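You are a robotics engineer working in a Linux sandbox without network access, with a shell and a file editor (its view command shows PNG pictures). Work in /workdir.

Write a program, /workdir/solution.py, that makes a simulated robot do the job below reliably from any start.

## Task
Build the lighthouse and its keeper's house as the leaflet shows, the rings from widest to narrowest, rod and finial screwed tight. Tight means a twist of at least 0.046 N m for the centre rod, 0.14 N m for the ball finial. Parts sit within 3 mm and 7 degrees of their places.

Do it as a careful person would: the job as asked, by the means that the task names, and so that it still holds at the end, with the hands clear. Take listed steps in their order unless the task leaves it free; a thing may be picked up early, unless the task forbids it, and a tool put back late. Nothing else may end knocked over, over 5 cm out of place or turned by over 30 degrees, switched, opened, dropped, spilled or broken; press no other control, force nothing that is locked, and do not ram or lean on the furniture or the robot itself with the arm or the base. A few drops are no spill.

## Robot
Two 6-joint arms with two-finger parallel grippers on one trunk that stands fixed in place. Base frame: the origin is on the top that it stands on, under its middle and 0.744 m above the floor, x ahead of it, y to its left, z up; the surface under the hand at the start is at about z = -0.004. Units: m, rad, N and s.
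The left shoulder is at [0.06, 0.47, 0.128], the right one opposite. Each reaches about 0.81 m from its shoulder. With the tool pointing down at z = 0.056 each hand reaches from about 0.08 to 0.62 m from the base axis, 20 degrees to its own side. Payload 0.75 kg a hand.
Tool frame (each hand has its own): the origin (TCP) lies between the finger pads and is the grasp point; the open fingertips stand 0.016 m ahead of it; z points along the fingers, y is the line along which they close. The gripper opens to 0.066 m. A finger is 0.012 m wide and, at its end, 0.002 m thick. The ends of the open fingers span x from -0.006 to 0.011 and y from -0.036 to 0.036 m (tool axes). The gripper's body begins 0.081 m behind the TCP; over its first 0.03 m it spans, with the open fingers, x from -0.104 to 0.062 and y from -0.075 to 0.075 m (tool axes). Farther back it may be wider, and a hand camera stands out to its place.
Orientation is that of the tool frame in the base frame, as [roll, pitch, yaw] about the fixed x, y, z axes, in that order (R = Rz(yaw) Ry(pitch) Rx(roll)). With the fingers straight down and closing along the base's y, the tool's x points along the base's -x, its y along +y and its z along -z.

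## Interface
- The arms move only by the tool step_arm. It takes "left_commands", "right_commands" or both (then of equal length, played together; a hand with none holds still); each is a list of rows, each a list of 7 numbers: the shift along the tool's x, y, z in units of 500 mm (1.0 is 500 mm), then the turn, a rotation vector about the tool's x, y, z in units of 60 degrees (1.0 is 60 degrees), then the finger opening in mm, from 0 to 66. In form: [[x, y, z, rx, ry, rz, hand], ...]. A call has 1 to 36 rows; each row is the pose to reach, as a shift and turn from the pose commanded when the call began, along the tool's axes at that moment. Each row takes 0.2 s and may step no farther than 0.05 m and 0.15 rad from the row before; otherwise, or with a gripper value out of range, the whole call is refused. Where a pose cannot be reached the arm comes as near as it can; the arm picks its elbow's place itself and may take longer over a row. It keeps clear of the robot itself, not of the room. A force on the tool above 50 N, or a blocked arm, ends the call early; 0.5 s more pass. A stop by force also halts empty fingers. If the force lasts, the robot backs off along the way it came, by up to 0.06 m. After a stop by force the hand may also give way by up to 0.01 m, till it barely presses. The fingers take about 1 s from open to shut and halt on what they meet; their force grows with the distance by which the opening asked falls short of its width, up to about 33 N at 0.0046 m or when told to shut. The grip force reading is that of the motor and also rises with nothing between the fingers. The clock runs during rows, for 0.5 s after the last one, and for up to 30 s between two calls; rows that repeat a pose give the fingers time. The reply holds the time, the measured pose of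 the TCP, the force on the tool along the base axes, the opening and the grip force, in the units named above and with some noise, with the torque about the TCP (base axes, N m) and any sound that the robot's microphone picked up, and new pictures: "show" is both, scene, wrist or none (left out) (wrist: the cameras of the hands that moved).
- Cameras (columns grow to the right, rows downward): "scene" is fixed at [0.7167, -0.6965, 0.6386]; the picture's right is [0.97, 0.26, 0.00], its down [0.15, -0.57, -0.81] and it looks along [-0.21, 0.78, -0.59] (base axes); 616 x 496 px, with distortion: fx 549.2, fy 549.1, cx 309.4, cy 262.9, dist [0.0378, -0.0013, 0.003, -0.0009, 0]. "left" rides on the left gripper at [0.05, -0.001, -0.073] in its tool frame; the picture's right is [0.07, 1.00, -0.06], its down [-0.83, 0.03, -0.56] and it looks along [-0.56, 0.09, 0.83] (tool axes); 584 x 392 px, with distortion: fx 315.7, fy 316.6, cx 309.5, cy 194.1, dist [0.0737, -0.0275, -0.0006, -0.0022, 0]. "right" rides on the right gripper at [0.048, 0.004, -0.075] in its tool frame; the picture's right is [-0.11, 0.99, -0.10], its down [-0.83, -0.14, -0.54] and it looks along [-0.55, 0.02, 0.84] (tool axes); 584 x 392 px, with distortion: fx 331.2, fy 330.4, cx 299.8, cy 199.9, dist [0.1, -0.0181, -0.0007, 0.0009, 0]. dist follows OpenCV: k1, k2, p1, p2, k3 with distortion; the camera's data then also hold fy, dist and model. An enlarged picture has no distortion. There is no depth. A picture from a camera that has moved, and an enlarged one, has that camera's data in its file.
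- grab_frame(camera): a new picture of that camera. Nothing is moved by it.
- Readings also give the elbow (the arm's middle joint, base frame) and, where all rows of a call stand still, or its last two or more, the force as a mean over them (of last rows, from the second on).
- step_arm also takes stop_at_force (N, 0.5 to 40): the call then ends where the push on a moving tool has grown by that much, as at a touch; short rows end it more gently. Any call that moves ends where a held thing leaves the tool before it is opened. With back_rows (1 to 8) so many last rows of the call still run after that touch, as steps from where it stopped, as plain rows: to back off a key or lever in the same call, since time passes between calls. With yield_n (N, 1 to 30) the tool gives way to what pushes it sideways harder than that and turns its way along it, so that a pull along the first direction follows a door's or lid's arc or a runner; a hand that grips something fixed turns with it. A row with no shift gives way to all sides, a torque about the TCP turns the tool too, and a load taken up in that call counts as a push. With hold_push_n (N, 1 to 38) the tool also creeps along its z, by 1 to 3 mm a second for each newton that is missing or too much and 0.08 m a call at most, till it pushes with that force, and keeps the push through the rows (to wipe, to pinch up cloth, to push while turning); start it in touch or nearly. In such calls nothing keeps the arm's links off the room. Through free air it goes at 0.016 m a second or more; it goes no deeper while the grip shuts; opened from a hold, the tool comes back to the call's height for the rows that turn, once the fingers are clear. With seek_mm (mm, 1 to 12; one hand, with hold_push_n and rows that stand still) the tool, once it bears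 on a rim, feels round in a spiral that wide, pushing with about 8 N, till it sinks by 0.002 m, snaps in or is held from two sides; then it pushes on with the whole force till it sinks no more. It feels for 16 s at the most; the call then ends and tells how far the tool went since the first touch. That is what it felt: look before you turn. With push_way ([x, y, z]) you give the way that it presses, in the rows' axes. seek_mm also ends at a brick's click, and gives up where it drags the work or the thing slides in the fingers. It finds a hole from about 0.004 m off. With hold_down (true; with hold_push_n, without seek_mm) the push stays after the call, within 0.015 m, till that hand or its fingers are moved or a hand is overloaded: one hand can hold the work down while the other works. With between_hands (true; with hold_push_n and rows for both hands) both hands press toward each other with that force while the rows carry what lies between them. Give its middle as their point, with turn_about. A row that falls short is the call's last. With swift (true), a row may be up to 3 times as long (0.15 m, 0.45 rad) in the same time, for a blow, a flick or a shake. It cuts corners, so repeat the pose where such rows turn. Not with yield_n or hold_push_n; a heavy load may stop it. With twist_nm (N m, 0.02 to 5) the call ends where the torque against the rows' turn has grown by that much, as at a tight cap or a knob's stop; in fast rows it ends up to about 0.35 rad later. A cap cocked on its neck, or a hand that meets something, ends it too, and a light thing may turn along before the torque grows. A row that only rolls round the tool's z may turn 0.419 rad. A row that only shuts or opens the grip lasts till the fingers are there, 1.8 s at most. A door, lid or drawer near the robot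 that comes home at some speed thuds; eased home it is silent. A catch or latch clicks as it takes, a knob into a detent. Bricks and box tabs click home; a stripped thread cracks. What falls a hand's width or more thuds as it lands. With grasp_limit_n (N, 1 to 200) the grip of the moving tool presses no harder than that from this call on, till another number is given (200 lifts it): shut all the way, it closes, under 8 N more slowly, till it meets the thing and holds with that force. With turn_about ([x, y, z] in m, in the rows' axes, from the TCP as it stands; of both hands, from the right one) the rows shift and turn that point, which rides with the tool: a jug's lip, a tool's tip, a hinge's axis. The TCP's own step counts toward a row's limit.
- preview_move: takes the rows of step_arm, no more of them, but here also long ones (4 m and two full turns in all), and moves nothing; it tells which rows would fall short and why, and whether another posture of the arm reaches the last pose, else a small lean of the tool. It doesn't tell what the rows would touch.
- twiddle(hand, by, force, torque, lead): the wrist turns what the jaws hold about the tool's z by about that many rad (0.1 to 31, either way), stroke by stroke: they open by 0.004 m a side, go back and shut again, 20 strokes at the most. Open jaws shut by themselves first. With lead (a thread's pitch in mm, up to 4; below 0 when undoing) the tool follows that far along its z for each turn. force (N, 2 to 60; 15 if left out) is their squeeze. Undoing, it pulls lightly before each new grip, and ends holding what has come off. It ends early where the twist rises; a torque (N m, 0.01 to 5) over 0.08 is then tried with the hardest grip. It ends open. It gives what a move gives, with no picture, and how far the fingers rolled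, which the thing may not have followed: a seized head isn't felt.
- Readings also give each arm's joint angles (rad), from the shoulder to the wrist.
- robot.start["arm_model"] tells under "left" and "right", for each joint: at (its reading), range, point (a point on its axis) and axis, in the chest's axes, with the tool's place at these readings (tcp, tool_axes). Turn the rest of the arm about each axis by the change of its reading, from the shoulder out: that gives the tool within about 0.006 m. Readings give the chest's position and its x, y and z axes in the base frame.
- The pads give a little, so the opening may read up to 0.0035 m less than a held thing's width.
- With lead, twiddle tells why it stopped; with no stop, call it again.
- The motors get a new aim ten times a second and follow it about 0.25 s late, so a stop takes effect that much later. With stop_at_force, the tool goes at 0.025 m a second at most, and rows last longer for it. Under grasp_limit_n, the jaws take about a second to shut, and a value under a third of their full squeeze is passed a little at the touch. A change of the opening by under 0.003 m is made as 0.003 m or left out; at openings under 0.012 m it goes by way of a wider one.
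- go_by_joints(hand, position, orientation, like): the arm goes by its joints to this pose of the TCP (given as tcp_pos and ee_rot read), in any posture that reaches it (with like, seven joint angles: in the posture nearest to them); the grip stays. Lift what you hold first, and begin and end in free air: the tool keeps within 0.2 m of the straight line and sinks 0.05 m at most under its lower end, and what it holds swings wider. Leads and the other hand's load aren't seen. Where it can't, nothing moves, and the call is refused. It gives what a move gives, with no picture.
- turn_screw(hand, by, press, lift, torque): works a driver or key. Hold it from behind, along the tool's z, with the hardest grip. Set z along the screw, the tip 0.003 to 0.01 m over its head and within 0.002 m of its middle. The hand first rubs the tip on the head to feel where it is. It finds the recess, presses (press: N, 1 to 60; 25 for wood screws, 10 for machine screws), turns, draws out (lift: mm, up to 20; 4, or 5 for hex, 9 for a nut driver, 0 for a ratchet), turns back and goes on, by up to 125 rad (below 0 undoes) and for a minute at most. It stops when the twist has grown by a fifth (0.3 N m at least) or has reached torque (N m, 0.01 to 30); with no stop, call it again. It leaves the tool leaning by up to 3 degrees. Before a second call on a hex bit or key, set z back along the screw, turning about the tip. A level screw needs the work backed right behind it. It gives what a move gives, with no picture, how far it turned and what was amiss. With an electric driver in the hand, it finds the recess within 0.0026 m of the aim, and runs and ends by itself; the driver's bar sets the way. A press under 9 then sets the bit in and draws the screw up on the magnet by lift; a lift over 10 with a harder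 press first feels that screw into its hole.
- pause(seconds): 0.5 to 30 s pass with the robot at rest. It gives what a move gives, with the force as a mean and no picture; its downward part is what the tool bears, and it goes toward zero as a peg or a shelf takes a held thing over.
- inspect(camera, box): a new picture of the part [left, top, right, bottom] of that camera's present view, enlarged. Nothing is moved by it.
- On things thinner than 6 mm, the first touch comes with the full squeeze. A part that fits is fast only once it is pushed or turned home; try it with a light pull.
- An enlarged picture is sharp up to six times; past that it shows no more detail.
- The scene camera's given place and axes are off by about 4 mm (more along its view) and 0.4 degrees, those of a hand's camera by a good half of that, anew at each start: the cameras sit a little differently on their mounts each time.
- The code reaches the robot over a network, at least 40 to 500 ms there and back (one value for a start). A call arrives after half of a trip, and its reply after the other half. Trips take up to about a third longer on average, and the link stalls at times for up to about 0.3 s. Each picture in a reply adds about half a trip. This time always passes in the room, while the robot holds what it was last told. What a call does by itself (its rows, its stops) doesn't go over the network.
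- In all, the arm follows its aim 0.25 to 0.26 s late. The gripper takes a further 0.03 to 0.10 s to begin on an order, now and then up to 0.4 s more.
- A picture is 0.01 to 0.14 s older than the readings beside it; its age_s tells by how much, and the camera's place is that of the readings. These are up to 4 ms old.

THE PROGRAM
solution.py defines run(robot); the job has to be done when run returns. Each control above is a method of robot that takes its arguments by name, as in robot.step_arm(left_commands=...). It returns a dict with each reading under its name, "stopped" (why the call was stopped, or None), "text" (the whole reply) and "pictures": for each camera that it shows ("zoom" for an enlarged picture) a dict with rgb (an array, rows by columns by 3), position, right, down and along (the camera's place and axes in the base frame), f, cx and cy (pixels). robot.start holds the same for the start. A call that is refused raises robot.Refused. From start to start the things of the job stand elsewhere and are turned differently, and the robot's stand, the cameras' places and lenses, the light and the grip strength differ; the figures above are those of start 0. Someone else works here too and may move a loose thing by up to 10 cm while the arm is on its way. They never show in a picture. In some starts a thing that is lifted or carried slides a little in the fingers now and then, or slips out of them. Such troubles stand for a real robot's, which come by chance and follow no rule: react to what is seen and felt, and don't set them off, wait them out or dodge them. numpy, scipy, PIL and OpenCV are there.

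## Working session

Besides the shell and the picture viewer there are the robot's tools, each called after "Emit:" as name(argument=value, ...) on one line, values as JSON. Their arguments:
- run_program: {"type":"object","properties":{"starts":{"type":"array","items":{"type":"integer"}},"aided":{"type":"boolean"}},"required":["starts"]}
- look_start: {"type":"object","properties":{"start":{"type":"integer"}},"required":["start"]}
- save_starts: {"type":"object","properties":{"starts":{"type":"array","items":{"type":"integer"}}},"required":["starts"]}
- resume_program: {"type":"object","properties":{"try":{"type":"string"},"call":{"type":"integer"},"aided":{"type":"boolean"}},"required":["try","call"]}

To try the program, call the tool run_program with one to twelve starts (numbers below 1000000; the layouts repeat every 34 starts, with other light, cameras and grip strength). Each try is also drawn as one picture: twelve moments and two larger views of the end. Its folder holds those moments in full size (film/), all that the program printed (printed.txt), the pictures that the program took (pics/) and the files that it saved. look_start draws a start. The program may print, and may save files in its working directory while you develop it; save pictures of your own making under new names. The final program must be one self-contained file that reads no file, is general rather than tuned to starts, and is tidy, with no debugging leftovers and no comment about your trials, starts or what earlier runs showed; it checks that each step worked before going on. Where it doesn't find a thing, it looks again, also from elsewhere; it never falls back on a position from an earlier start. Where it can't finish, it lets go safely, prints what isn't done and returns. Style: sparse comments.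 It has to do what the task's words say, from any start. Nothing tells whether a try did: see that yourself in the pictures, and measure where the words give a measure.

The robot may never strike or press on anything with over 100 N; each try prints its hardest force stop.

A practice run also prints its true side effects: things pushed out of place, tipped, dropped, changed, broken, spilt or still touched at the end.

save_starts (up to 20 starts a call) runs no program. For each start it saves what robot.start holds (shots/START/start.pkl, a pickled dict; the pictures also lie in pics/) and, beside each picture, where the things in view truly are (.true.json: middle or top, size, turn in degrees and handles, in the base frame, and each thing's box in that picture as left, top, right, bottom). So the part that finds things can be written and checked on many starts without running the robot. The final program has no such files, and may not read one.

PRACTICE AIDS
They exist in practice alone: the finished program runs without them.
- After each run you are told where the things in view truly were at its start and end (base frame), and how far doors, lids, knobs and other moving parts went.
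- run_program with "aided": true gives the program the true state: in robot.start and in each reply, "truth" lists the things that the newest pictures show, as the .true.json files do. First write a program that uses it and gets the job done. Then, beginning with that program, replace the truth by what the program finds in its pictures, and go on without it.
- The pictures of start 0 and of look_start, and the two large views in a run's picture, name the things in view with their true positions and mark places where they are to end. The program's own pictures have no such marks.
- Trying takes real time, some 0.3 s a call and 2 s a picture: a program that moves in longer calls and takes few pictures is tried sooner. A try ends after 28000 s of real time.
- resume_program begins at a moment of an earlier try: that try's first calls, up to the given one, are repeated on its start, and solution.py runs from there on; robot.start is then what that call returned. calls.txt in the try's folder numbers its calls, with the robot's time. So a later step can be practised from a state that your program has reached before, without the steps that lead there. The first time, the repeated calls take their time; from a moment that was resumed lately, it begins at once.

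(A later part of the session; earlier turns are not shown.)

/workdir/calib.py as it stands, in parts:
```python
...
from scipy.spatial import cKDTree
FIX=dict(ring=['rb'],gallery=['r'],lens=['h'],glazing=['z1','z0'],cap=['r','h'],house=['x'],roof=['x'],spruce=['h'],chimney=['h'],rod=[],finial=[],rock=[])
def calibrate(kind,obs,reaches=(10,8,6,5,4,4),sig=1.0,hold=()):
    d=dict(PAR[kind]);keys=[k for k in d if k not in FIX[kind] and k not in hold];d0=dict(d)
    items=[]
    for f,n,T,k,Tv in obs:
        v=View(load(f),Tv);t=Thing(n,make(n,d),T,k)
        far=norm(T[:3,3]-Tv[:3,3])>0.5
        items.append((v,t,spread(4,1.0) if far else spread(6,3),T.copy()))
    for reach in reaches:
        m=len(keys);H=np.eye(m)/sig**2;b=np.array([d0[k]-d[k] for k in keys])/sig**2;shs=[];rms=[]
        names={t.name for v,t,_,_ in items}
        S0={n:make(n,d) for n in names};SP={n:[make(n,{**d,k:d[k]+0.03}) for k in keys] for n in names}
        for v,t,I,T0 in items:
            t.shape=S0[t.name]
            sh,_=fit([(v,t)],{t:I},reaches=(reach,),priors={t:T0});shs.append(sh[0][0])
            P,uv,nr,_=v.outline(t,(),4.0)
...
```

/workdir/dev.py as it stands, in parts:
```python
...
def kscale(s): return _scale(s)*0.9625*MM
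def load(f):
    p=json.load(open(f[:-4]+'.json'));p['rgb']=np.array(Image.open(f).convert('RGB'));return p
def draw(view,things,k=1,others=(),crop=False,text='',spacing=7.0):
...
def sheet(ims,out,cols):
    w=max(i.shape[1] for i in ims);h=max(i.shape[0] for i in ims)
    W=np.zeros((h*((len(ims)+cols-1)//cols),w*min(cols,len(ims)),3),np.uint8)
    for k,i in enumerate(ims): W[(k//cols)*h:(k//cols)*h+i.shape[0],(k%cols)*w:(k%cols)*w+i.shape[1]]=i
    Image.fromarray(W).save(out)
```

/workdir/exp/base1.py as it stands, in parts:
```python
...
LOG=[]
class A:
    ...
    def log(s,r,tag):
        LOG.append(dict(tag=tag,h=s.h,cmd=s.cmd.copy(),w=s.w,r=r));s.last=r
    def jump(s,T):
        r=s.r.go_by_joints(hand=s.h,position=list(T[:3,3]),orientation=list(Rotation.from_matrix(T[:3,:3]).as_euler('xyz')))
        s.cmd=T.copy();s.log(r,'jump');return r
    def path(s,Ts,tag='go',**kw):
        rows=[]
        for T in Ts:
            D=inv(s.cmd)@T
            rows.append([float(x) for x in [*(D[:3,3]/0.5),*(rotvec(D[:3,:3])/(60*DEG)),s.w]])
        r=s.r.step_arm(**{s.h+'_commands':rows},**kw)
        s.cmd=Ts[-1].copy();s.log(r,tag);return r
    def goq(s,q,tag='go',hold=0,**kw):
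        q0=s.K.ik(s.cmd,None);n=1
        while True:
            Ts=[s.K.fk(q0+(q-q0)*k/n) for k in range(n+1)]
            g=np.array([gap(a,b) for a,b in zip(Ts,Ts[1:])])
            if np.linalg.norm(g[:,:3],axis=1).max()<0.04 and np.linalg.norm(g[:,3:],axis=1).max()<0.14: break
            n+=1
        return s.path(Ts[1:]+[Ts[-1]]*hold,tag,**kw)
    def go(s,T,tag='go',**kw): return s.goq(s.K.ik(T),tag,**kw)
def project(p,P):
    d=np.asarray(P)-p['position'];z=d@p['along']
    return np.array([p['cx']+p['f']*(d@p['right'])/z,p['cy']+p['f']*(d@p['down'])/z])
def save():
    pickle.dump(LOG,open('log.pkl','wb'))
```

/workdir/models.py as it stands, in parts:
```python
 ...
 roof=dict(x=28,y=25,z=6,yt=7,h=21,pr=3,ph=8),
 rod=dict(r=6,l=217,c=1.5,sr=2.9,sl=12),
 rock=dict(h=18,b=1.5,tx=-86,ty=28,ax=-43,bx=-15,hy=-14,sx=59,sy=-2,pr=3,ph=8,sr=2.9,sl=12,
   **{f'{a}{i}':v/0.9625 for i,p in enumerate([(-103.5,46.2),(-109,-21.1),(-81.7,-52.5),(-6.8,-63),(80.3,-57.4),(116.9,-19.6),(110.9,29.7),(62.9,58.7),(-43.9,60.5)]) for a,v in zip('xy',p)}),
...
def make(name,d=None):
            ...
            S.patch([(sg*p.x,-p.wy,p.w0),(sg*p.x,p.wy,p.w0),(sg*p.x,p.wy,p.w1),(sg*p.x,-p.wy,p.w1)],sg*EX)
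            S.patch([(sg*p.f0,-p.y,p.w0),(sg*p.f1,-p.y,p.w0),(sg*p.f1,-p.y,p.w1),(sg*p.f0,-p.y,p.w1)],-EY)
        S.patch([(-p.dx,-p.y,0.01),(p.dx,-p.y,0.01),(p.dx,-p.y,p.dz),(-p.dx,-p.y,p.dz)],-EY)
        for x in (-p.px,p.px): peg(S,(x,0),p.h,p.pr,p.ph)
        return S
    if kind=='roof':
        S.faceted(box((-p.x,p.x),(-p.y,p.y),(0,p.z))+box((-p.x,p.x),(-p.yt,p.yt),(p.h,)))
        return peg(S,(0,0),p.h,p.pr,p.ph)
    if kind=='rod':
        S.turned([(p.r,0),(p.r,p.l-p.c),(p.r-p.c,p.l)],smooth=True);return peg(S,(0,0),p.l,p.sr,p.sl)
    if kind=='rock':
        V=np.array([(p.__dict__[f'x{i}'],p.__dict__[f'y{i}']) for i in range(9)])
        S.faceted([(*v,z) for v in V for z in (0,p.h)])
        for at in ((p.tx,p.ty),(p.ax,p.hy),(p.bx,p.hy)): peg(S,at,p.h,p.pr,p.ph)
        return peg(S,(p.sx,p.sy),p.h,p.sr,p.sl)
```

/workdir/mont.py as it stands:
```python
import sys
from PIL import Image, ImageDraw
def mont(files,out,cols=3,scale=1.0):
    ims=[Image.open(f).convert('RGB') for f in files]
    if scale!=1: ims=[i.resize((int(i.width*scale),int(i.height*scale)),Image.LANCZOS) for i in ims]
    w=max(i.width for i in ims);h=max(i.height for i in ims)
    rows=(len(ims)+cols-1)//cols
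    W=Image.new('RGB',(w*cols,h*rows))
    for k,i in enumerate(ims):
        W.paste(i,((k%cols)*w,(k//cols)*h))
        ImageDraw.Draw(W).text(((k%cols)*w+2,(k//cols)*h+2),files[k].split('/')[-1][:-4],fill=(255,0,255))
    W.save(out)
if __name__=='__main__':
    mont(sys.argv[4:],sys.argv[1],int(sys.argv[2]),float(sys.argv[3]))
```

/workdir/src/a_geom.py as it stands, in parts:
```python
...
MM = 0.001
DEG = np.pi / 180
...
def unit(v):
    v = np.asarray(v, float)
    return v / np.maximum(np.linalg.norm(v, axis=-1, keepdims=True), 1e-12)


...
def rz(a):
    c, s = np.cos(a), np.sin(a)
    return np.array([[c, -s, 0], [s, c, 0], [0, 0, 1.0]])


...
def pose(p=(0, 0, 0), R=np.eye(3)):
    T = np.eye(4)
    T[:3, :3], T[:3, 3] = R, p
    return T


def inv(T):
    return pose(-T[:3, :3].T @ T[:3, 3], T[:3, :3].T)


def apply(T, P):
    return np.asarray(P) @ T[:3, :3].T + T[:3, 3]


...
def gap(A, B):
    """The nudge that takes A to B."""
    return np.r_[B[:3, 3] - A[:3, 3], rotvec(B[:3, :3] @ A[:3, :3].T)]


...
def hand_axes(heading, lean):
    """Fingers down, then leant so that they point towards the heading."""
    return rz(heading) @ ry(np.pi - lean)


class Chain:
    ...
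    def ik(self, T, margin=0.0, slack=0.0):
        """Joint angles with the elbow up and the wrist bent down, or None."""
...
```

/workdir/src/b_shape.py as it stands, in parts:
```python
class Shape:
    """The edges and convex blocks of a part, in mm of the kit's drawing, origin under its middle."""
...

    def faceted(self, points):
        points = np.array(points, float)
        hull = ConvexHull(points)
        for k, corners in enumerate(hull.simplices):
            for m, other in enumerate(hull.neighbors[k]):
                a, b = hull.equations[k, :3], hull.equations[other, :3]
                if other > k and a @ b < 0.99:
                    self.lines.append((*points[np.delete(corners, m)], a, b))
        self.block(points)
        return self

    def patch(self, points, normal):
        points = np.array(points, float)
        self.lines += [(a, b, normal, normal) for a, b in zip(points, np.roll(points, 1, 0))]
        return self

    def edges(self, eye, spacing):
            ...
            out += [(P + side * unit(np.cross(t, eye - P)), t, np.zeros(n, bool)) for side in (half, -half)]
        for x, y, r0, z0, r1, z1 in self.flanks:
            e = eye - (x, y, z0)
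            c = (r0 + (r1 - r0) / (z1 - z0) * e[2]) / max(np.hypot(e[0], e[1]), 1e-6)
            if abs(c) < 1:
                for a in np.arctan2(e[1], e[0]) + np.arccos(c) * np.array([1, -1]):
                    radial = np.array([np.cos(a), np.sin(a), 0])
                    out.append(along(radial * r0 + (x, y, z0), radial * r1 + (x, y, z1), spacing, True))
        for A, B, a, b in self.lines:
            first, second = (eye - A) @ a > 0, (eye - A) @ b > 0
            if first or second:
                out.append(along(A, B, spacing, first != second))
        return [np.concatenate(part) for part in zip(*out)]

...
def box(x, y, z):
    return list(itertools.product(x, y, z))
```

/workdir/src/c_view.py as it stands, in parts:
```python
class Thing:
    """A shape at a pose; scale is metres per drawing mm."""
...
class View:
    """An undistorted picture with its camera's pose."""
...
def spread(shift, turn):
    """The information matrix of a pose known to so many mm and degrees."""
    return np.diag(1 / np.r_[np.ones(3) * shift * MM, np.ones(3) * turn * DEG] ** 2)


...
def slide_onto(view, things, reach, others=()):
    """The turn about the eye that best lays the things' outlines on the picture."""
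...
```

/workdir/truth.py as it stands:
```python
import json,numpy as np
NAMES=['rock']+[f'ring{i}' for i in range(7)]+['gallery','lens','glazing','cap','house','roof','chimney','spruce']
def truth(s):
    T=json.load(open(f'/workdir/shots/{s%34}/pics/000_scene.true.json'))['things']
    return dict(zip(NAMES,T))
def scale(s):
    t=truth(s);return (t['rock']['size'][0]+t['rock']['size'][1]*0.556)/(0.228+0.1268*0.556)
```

View /workdir/v/a.png

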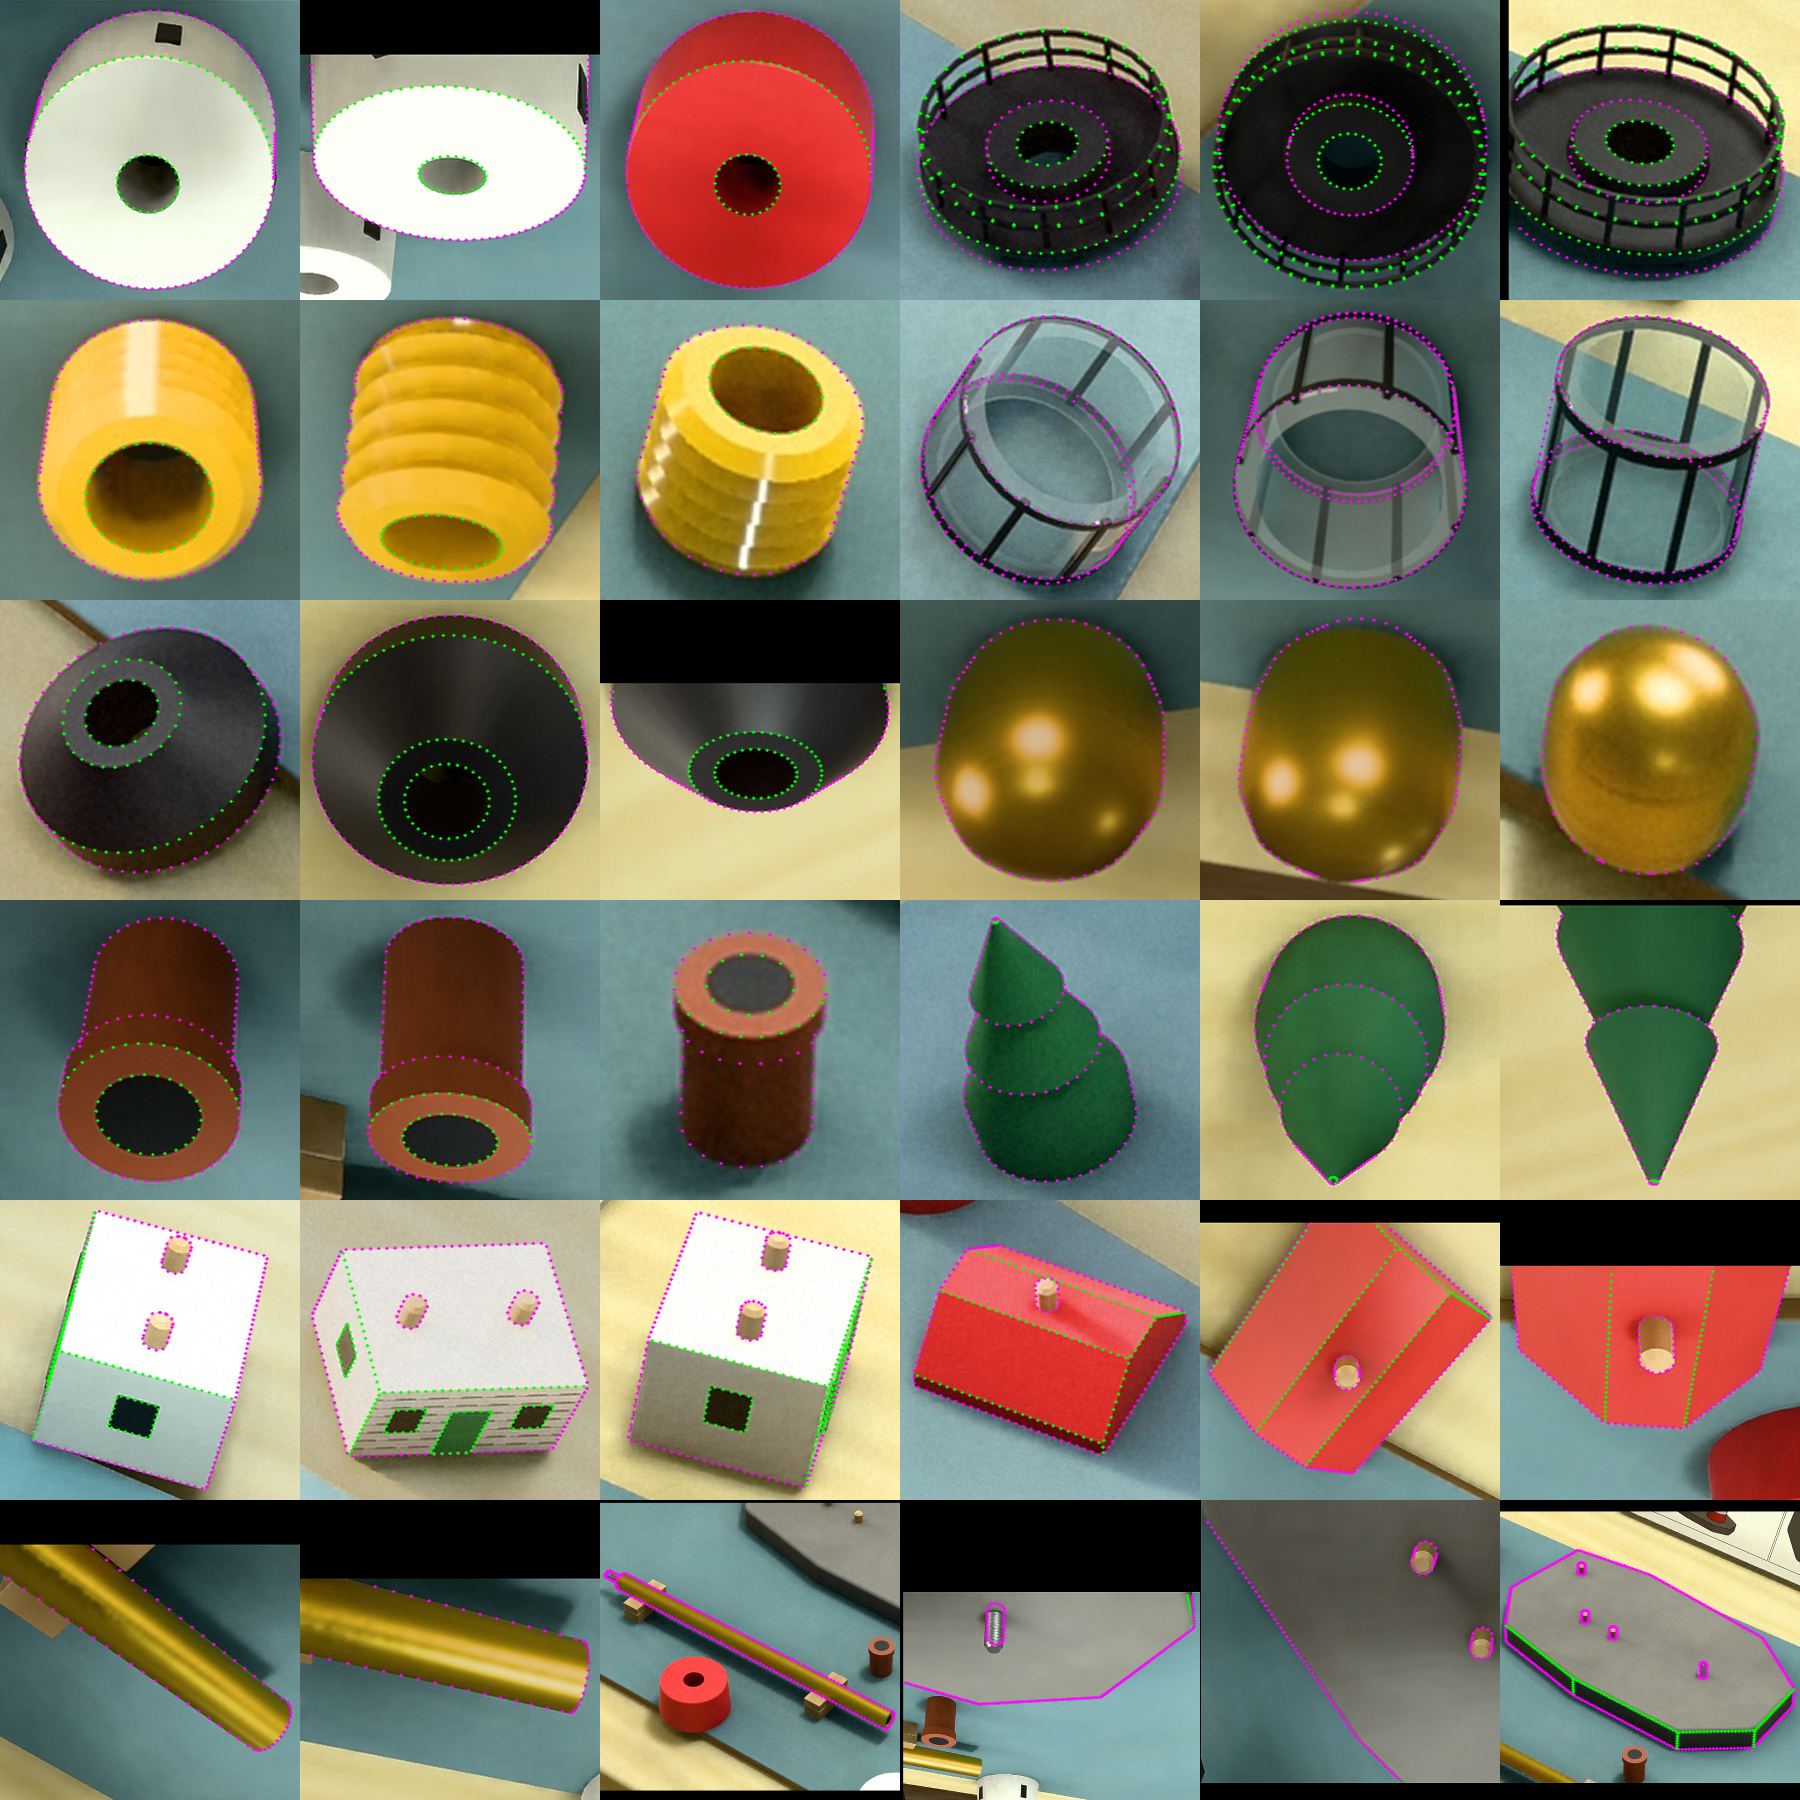

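```bash
cd /workdir
cat src/a_geom.py exp/base1.py > solution.py; cat >> solution.py <<'EOF'
def run(robot):
    t0=time.time()
    arms={h:A(robot,h) for h in ('left','right')}
    park={h:pose([0.30,0.5*(1 if h=='left' else -1),0.30],hand_axes(0,0.3)) for h in arms}
    for h,a in arms.items(): a.jump(park[h])
    r=robot.grab_frame(camera='scene');a.log(r,'full');ps=r['pictures']['scene']
    c=np.array([t for t in r['truth'] if t['name']=='rock base'][0]['centre'])
    def szoom(P,w,tag):
        uv=np.clip(project(ps,P),[w,w/1.24],[616-w,496-w/1.24])
        a.log(robot.inspect(camera='scene',box=[int(uv[0]-w),int(uv[1]-w/1.24),int(uv[0]+w),int(uv[1]+w/1.24)]),tag)
    szoom(c,85,'rock');szoom(c+[0,.06,0],51,'rock');szoom(c-[0,.06,0],51,'rock')
    rng=np.random.default_rng(1)
    for h,a in arms.items():
        n=0
        while n<14:
            az=np.arctan2(*(c-a.K.shoulder)[1::-1])
            R=hand_axes(az+rng.uniform(-0.9,0.9),rng.uniform(0,60)*DEG)
            look=R@unit([-0.55,0,0.83]);aim=R@unit([-0.55+rng.uniform(0.15,0.5),rng.uniform(-0.2,0.2),0.83])
            cam=c-aim*rng.uniform(0.19,0.34);T=pose(cam-R@[0.05,0,-0.073],R)
            q=a.K.ik(T,0.12,0.012)
            if q is None or T[2,3]<0.1 or cam[2]<0.09 or q[4]<0.3: continue
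            body=apply(T,[[x,y,z] for x in(-.104,.062) for y in(-.075,.075) for z in(-.081,-0.2)])
            if (body[:,2]<0.07).any() or ((abs(body[:,1]-c[1])<0.3)&(body[:,0]<c[0]-0.08-0.5*body[:,2])).any(): continue
            n+=1
            d=np.array([0.03,0.07,0.04,0.04,0.04,0.04])*rng.choice([-1,1],6)
            a.goq(q+[0,-0.15,0,0,0,0],'via')
            for sg in (1,-1):
                a.goq(q+sg*d,'off')
                a.goq(q,'at',hold=2);LOG[-1]['dir']=-sg*np.sign(d)
                a.log(robot.inspect(camera=h,box=[42,0,542,335]),'view')
            if n<4: szoom(T[:3,3]-R[:,2]*0.07,95,'hand')
            a.goq(q+[0,-0.15,0,0,0,0],'via')
        a.go(pose([0.45,0.3*(1 if h=='left' else -1),0.2],hand_axes(0,0.0)))
        for w in (66,45,25,12,0):
            a.w=w;a.path([a.cmd]*4,'grip');a.log(robot.inspect(camera=h,box=[0,0,584,392]),'fingers')
        szoom(a.cmd[:3,3]+[0,0,0.05],75,'hand')
        a.w=66;a.go(park[h])
    for e in LOG:
        for q in e['r']['pictures'].values(): q.pop('rgb')
    print(round(time.time()-t0))
    save()
EOF
```

```text
(no output)
```

Emit:
run_program(starts=[38,41], aided=true)

```text
start 38: the program ran to its end; ended at 255 s after 262 calls; force stops 0; side effects: none; picture: runs/008_start38/film.png
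truly, at the start (base frame, m): rock base middle [0.429, -0.05, 0.012], turned 79.0 degrees; tower ring middle [0.441, 0.122, 0.009], turned -100.0 degrees; tower ring middle [0.415, -0.379, 0.009], turned 153.0 degrees; tower ring middle [0.504, -0.23, 0.009], turned 99.0 degrees; tower ring middle [0.654, 0.013, 0.009], turned 109.0 degrees; tower ring middle [0.459, -0.426, 0.009], turned 139.0 degrees; tower ring middle [0.618, -0.263, 0.009], turned 94.0 degrees; tower ring middle [0.488, 0.239, 0.009], turned -19.0 degrees; gallery middle [0.407, -0.259, 0.006], turned 127.0 degrees; beacon lens middle [0.489, 0.168, 0.007], turned 145.0 degrees; lamp glazing middle [0.394, 0.19, 0.012], turned -23.0 degrees; tower roof middle [0.515, -0.309, 0.006], turned -86.0 degrees; keeper house middle [0.359, 0.255, 0.014], turned 5.0 degrees; house roof middle [0.311, -0.412, 0.009], turned -17.0 degrees; chimney middle [0.553, 0.003, 0.007], turned 172.0 degrees; toy spruce middle [0.629, -0.312, 0.027], turned -10.0 degrees
truly, at the end (base frame, m): rock base middle [0.429, -0.05, 0.012], turned 79.0 degrees; tower ring middle [0.441, 0.122, 0.009], turned -100.0 degrees; tower ring middle [0.415, -0.379, 0.009], turned 153.0 degrees; tower ring middle [0.504, -0.23, 0.009], turned 99.0 degrees; tower ring middle [0.654, 0.013, 0.009], turned 109.0 degrees; tower ring middle [0.459, -0.426, 0.009], turned 139.0 degrees; tower ring middle [0.618, -0.263, 0.009], turned 94.0 degrees; tower ring middle [0.488, 0.239, 0.009], turned -19.0 degrees; gallery middle [0.407, -0.259, 0.006], turned 127.0 degrees; beacon lens middle [0.489, 0.168, 0.007], turned 145.0 degrees; lamp glazing middle [0.394, 0.19, 0.012], turned -23.0 degrees; tower roof middle [0.515, -0.309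, 0.006], turned -86.0 degrees; keeper house middle [0.359, 0.255, 0.014], turned 5.0 degrees; house roof middle [0.311, -0.412, 0.009], turned -17.0 degrees; chimney middle [0.553, 0.003, 0.007], turned 172.0 degrees; toy spruce middle [0.629, -0.312, 0.027], turned -10.0 degrees
212

start 41: the program ran to its end; ended at 293 s after 262 calls; force stops 0; side effects: none; picture: runs/008_start41/film.png
truly, at the start (base frame, m): rock base middle [0.414, 0.036, 0.016], turned 92.0 degrees; tower ring middle [0.526, -0.08, 0.013], turned -15.0 degrees; tower ring middle [0.576, 0.249, 0.013], turned -147.0 degrees; tower ring middle [0.339, -0.312, 0.007], turned -147.0 degrees; tower ring middle [0.643, -0.226, 0.013], turned 38.0 degrees; tower ring middle [0.614, -0.069, 0.013], turned -105.0 degrees; tower ring middle [0.641, -0.134, 0.013], turned -68.0 degrees; tower ring middle [0.268, 0.49, 0.007], turned 180.0 degrees; gallery middle [0.404, -0.181, 0.01], turned 22.0 degrees; beacon lens middle [0.489, 0.379, 0.012], turned 56.0 degrees; lamp glazing middle [0.3, 0.311, 0.016], turned 54.0 degrees; tower roof middle [0.317, 0.216, 0.01], turned 35.0 degrees; keeper house middle [0.305, 0.421, 0.021], turned 86.0 degrees; house roof middle [0.453, -0.257, 0.016], turned 55.0 degrees; chimney middle [0.394, 0.358, 0.012], turned 144.0 degrees; toy spruce middle [0.499, -0.191, 0.031], turned 66.0 degrees
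truly, at the end (base frame, m): rock base middle [0.414, 0.036, 0.016], turned 92.0 degrees; tower ring middle [0.526, -0.08, 0.013], turned -15.0 degrees; tower ring middle [0.576, 0.249, 0.013], turned -147.0 degrees; tower ring middle [0.339, -0.312, 0.007], turned -147.0 degrees; tower ring middle [0.643, -0.226, 0.013], turned 38.0 degrees; tower ring middle [0.614, -0.069, 0.013], turned -105.0 degrees; tower ring middle [0.641, -0.134, 0.013], turned -68.0 degrees; tower ring middle [0.268, 0.49, 0.007], turned 180.0 degrees; gallery middle [0.404, -0.181, 0.01], turned 22.0 degrees; beacon lens middle [0.489, 0.379, 0.012], turned 56.0 degrees; lamp glazing middle [0.3, 0.311, 0.016], turned 54.0 degrees; tower roof middle [0.317, 0.216, 0.01], turned 35.0 degrees; keeper house middle [0.305, 0.421, 0.021], turned 86.0 degrees; house roof middle [0.453, -0.257, 0.016], turned 55.0 degrees; chimney middle [0.394, 0.358, 0.012], turned 144.0 degrees; toy spruce middle [0.499, -0.191, 0.031], turned 66.0 degrees
232
```

```bash
cd /workdir; cat >> dev.py <<'EOF'
def logpics(run):
    L=pickle.load(open(run+'/log.pkl','rb'));files=sorted(glob.glob(run+'/pics/*zoom.png'));k=0
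    for e in L:
        if 'zoom' in e['r']['pictures']: e['file']=files[k];k+=1
    return L
def meas(r,h): return pose(r[h+'_tcp_pos'],Rotation.from_euler('xyz',r[h+'_ee_rot']).as_matrix())
EOF
python3 - <<'EOF'
import sys;sys.path.insert(0,'/workdir')
from dev import *
from mont import mont
L=logpics('runs/008_start38');L2=logpics('runs/008_start41')
f=lambda L,t:[e['file'] for e in L if e['tag']==t]
mont(f(L,'hand')[:4]+f(L2,'hand')[3:5]+f(L,'fingers')[:5:2]+f(L,'view')[2:8:2],'v/a.png',4,0.75)
EOF
```

```text
(no output)
```

View /workdir/v/a.png

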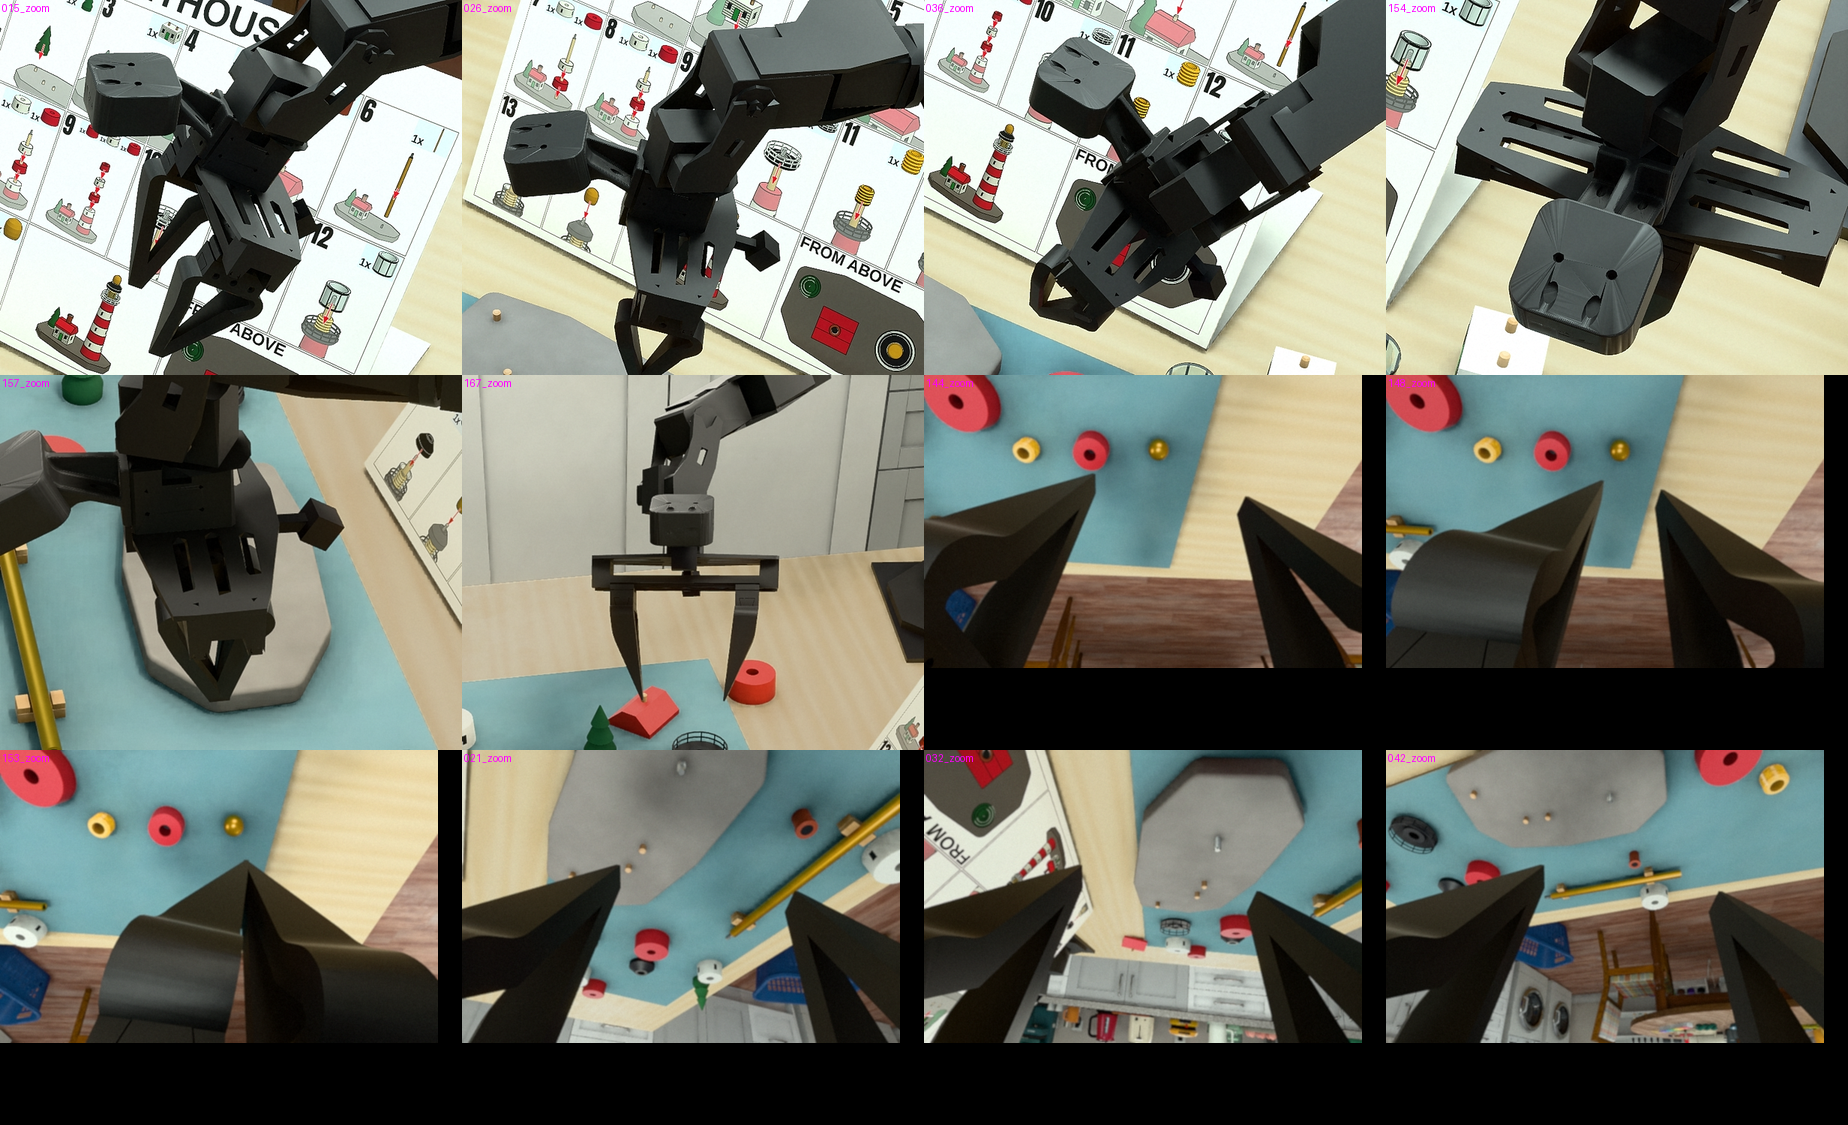

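```bash
cd /workdir; python3 - <<'EOF'
s=open('models.py').read()
s=s.replace(" rod=dict("," fingers=dict(zt=16,xa=6,xb=-6,t0=2,zm=-45,xc=24,xd=-24,y1=4,t1=19,y0=0.0),\n rod=dict(")
s=s.replace("    if kind=='rod':","""    if kind=='fingers':
        w=float(name[7:])/20
        for sg in (1,-1):
            S.faceted(box((p.xa,p.xb),(sg*(w+p.y0),sg*(w+p.y0+p.t0)),(p.zt,))+box((p.xc,p.xd),(sg*(w+p.y1),sg*(w+p.t1)),(p.zm,)))
        S.lines=[l for l in S.lines if max(l[0][2],l[1][2])>0]
        return S
    if kind=='rod':""")
s=s.replace("""        S.faceted([(*v,z) for v in V for z in (0,p.h)])""","""        e=unit(np.roll(V,-1,0)-V);n=np.c_[e[:,1],-e[:,0]];m=(n+np.roll(n,1,0))/(1+(n*np.roll(n,1,0)).sum(1))[:,None]
        S.faceted([(*v,z) for v in V for z in (p.b0,p.h-p.b)]+[(*v,p.h) for v in V-m*p.bi],smooth=True)""")
s=s.replace("rock=dict(h=18,b=1.5,","rock=dict(h=18,b=1.5,bi=1.5,b0=0.5,")
open('models.py','w').write(s)
s=open('src/b_shape.py').read()
s=s.replace("def faceted(self, points):","def faceted(self, points, smooth=False):").replace("(*points[np.delete(corners, m)], a, b))","(*points[np.delete(corners, m)], a, b, smooth))").replace("(a, b, normal, normal) for","(a, b, normal, normal, False) for").replace("for A, B, a, b in self.lines","for A, B, a, b, smooth in self.lines").replace("            if first or second:","            if first != second or (first and not smooth):")
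open('src/b_shape.py','w').write(s)
import json
P=json.load(open('par.json'));P['rock']['h']=17.5;P['gallery']['w']=0.6;json.dump(P,open('par.json','w'))
s=open('calib.py').read()
s=s.replace("rock=[])","rock=['h'],fingers=['zt','zm','y0'])").replace("gallery=['r']","gallery=['r','w']").replace("spread(6,3),T.copy()","spread(2,0.3) if kind=='fingers' else spread(6,3),T.copy()")
open('calib.py','w').write(s)
EOF
cat > /tmp/t.py <<'EOF'
import sys;sys.path.insert(0,'/workdir')
from calib import *
OBS=[];ims=[]
for s in (38,41):
    L=logpics(f'runs/008_start{s}')
    for a,e in zip(L,L[1:]):
        if e['tag']=='fingers':
            h=e['h'];r=a['r'];v=View(load(e['file']));n='fingers%d'%round(r[h+'_width']*10000)
            t=Thing(n,make(n),meas(r,h),MM);print(s,h,n,(inv(t.T)@v.T)[:3,3]*1000,r[h+'_finger_force'])
            if r[h+'_width']>0.005: OBS.append((e['file'],n,t.T,MM,v.T))
it=calibrate('fingers',OBS,reaches=(20,20,16,16,12,12,10,8,6,5,4,4),sig=5)
for v,t,I,T0 in it: print(t.name,(inv(T0)@t.T)[:3,3]*1000)
sheet([draw(v,[t],spacing=6) for v,t,_,_ in it[::3]],'v/a.png',3)
EOF
python3 /tmp/t.py | tr -s ' ' | paste - - - -
```

```text
38 left fingers659 [ 53.92 -10.37 -73.83] 0.1	38 left fingers450 [ 53.66 -10.81 -73.82] 0.0	38 left fingers250 [ 53.95 -10.6 -74.03] 0.1	38 left fingers120 [ 54.05 -10.7 -73.93] 0.0
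38 left fingers0 [ 53.95 -10.7 -74.03] 25.5	38 right fingers659 [ 50.92 -2.61 -73.63] 0.0	38 right fingers450 [ 51.16 -2.63 -73.62] 0.2	38 right fingers250 [ 50.77 -2.63 -73.74] 0.0
38 right fingers120 [ 50.66 -2.57 -73.65] 0.0	38 right fingers0 [ 51.01 -2.37 -73.64] 25.5	41 left fingers661 [ 45.37 -6.24 -70.49] 0.0	41 left fingers448 [ 45.47 -6.24 -70.48] 0.0
41 left fingers251 [ 45.47 -6.34 -70.48] 0.1	41 left fingers122 [ 45.46 -6.25 -70.38] 0.1	41 left fingers0 [ 45.46 -6.25 -70.38] 25.2	41 right fingers661 [ 47.04 2.49 -70.32] 0.0
41 right fingers448 [ 46.94 2.96 -70.54] 0.0	41 right fingers251 [ 46.89 2.76 -70.33] 0.0	41 right fingers122 [ 46.79 2.76 -70.44] 0.1	41 right fingers0 [ 46.79 2.76 -70.44] 25.6
fingers 16 xa=6.34(0.32) xb=-3.48(0.32) t0=1.88(0.08) xc=18.25(0.32) xd=-26.07(0.39) y1=6.28(0.07) t1=28.60(0.19) share 0.93 rms 0.13 mm	fingers659 [ 0.76 0.96 -1.01]	fingers450 [ 0.31 0.64 -0.81]	fingers250 [ 0.52 0.75 -0.76]
fingers120 [ 0.68 0.61 -0.71]	fingers659 [ 1.88 -0.44 -1.16]	fingers450 [ 1.86 -0.39 -0.63]	fingers250 [ 1.2 -0.43 0.14]
fingers120 [ 0.46 -0.23 1.19]	fingers661 [-1.5 -1.11 2.18]	fingers448 [-1.18 -1.19 1.72]	fingers251 [-1.58 -1.27 2.64]
fingers122 [-1.63 -1.18 2.68]	fingers661 [ 1.94 0.28 -0.54]	fingers448 [ 1.94 0.57 -1. ]	fingers251 [1.33 0.46 0.67]
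fingers122 [0.62 0.42 1.99]			
```

View /workdir/v/a.png

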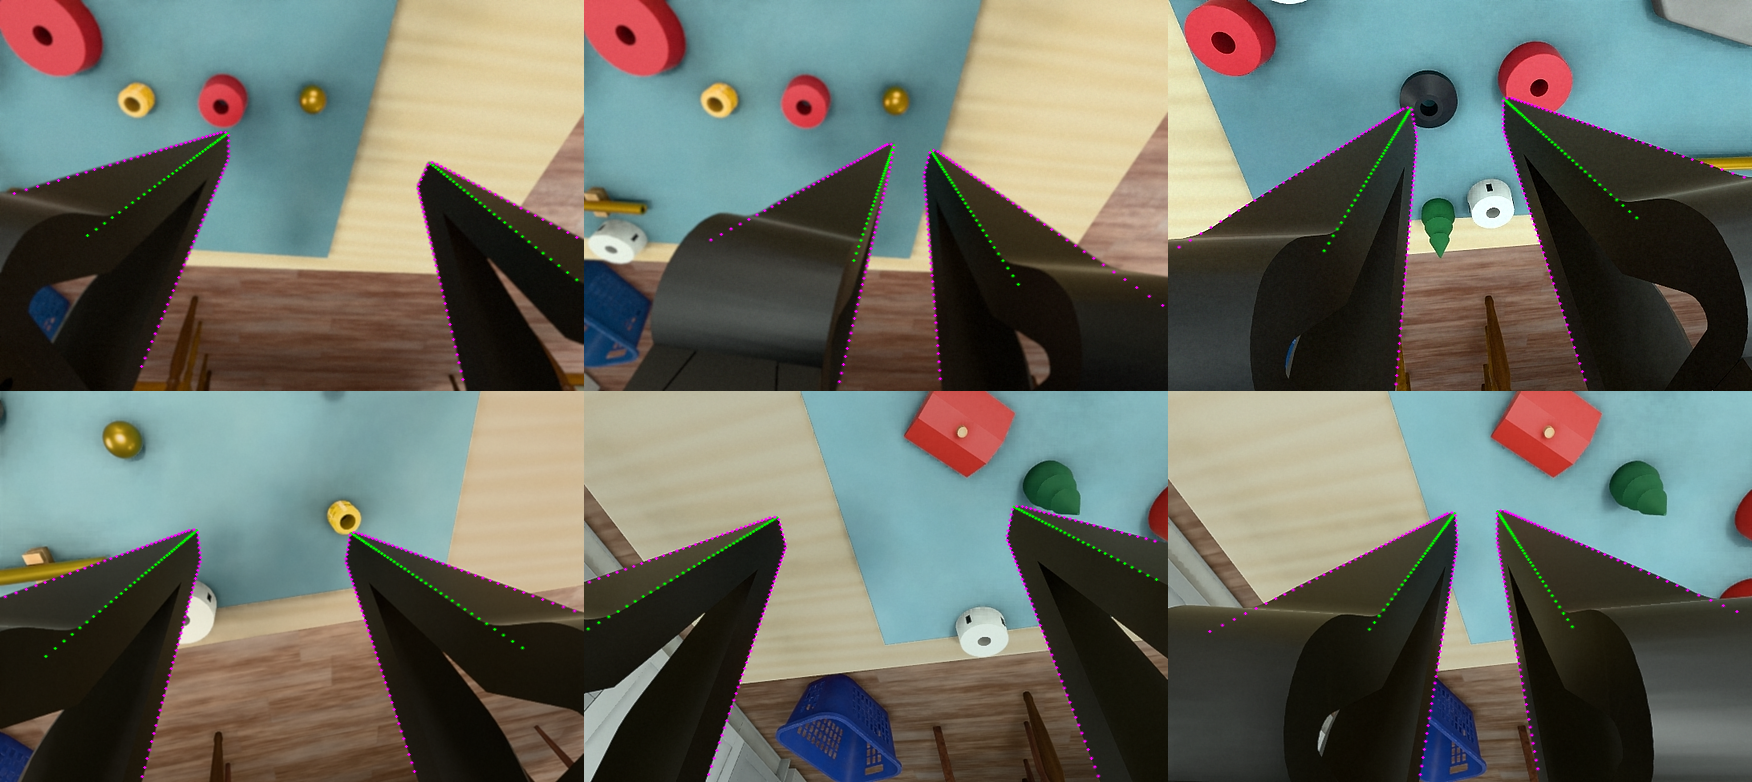

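```bash
cd /workdir; cat > /tmp/t.py <<'EOF'
import sys;sys.path.insert(0,'/workdir')
from calib import *
def fingers(w,X):
    S=Shape()
    for sg in (1,-1): S.faceted(box((7.5,-5),(sg*(w/2-1),sg*(w/2+3)),(17.5,))+box((22,-28),(sg*(w/2+4),sg*(w/2+31)),(-45,)))
    return Thing('fingers',S,inv(X),MM)
D=[];OBS=[];ims=[]
for s in (38,41):
    L=logpics(f'runs/008_start{s}');k=kscale(s);t=truth(s)['rock']
    rock=Thing('rock',make('rock'),pose([*t['centre'][:2],t['foot_top_z'][0]],rz(t['yaw']*DEG)),k)
    T0=rock.T.copy()
    vs=[View(load(e['file'])) for e in L if e['tag']=='rock']
    # move the scene camera instead, so that the world is the true frame
    M=slide_onto(vs[0],[rock],50);rock.T=M@rock.T
    sh,_=fit([(v,rock) for v in vs],{rock:spread(4,0.4)},reaches=(12,6,4));print(sh,gap(T0,rock.T)*1000)
    OBS+=[(e['file'],'rock',rock.T,k,v.T) for v,e in zip(vs,[e for e in L if e['tag']=='rock'])]
    rock.T=T0
    for a,e in zip(L,L[1:]):
        if e['tag']!='view': continue
        h=e['h'];r=a['r'];v=View(load(e['file']));Tr=v.T.copy();X=inv(meas(r,h))@v.T
        v.screens=[fingers(66,X)]
        v.T=inv(slide_onto(v,[rock],70))@v.T
        sh,C=fit([(v,rock)],{v:spread(10,4)},reaches=(20,12,6,4))
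        D.append(dict(s=s,h=h,Tr=Tr,Tv=v.T.copy(),C=C,sh=sh[0],X=X,cmd=a['cmd'],tool=meas(r,h),dir=a['dir'],file=e['file'],rock=T0,k=k))
        if sh[0][0]>0.6: OBS.append((e['file'],'rock',rock.T,k,v.T))
        if len(D)%14==0: ims.append(draw(v,[rock],0.8,text='%.2f'%sh[0][0]))
print(np.array([d['sh'][0] for d in D]))
pickle.dump(D,open('cal_views.pkl','wb'));pickle.dump(OBS,open('obs_rock.pkl','wb'))
sheet(ims,'v/a.png',4)
EOF
python3 /tmp/t.py
```

```text
[(0.873088002204895, 251), (0.8948975205421448, 203), (0.8553043007850647, 206)] [ 9.86  2.3   2.71 -1.64 18.33  9.9 ]
[(0.8421950340270996, 232), (0.756616473197937, 256), (0.7898592352867126, 267)] [ 7.71 13.68 16.48  1.31 17.53  7.84]
[0.82 0.81 0.82 0.86 0.93 0.89 0.81 0.76 0.93 0.8  0.89 0.96 0.9  0.94 0.67 0.83 0.82 0.84 0.82 0.84 0.54 0.85 0.78 0.76 0.97 0.92 0.86 0.84 0.96 0.98 0.98 1.   0.93 0.97 0.96 0.96 0.96 0.96 0.99
 0.96 0.9  0.95 0.86 0.94 0.99 0.94 0.93 0.94 0.97 0.97 0.92 0.9  0.89 0.96 0.89 0.93 0.87 0.88 0.81 0.86 0.95 0.88 0.9  0.92 0.78 0.81 0.9  0.88 0.96 0.88 0.95 0.91 0.9  0.81 0.91 0.94 0.91 0.85
 0.92 0.91 0.99 0.97 0.96 0.95 0.95 0.93 0.96 0.94 0.92 0.98 0.93 0.92 0.85 0.87 0.8  0.86 0.98 0.99 0.99 0.98 0.91 0.87 0.83 0.85 0.88 0.94 0.93 0.91 0.99 0.95 0.89 0.76]
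```

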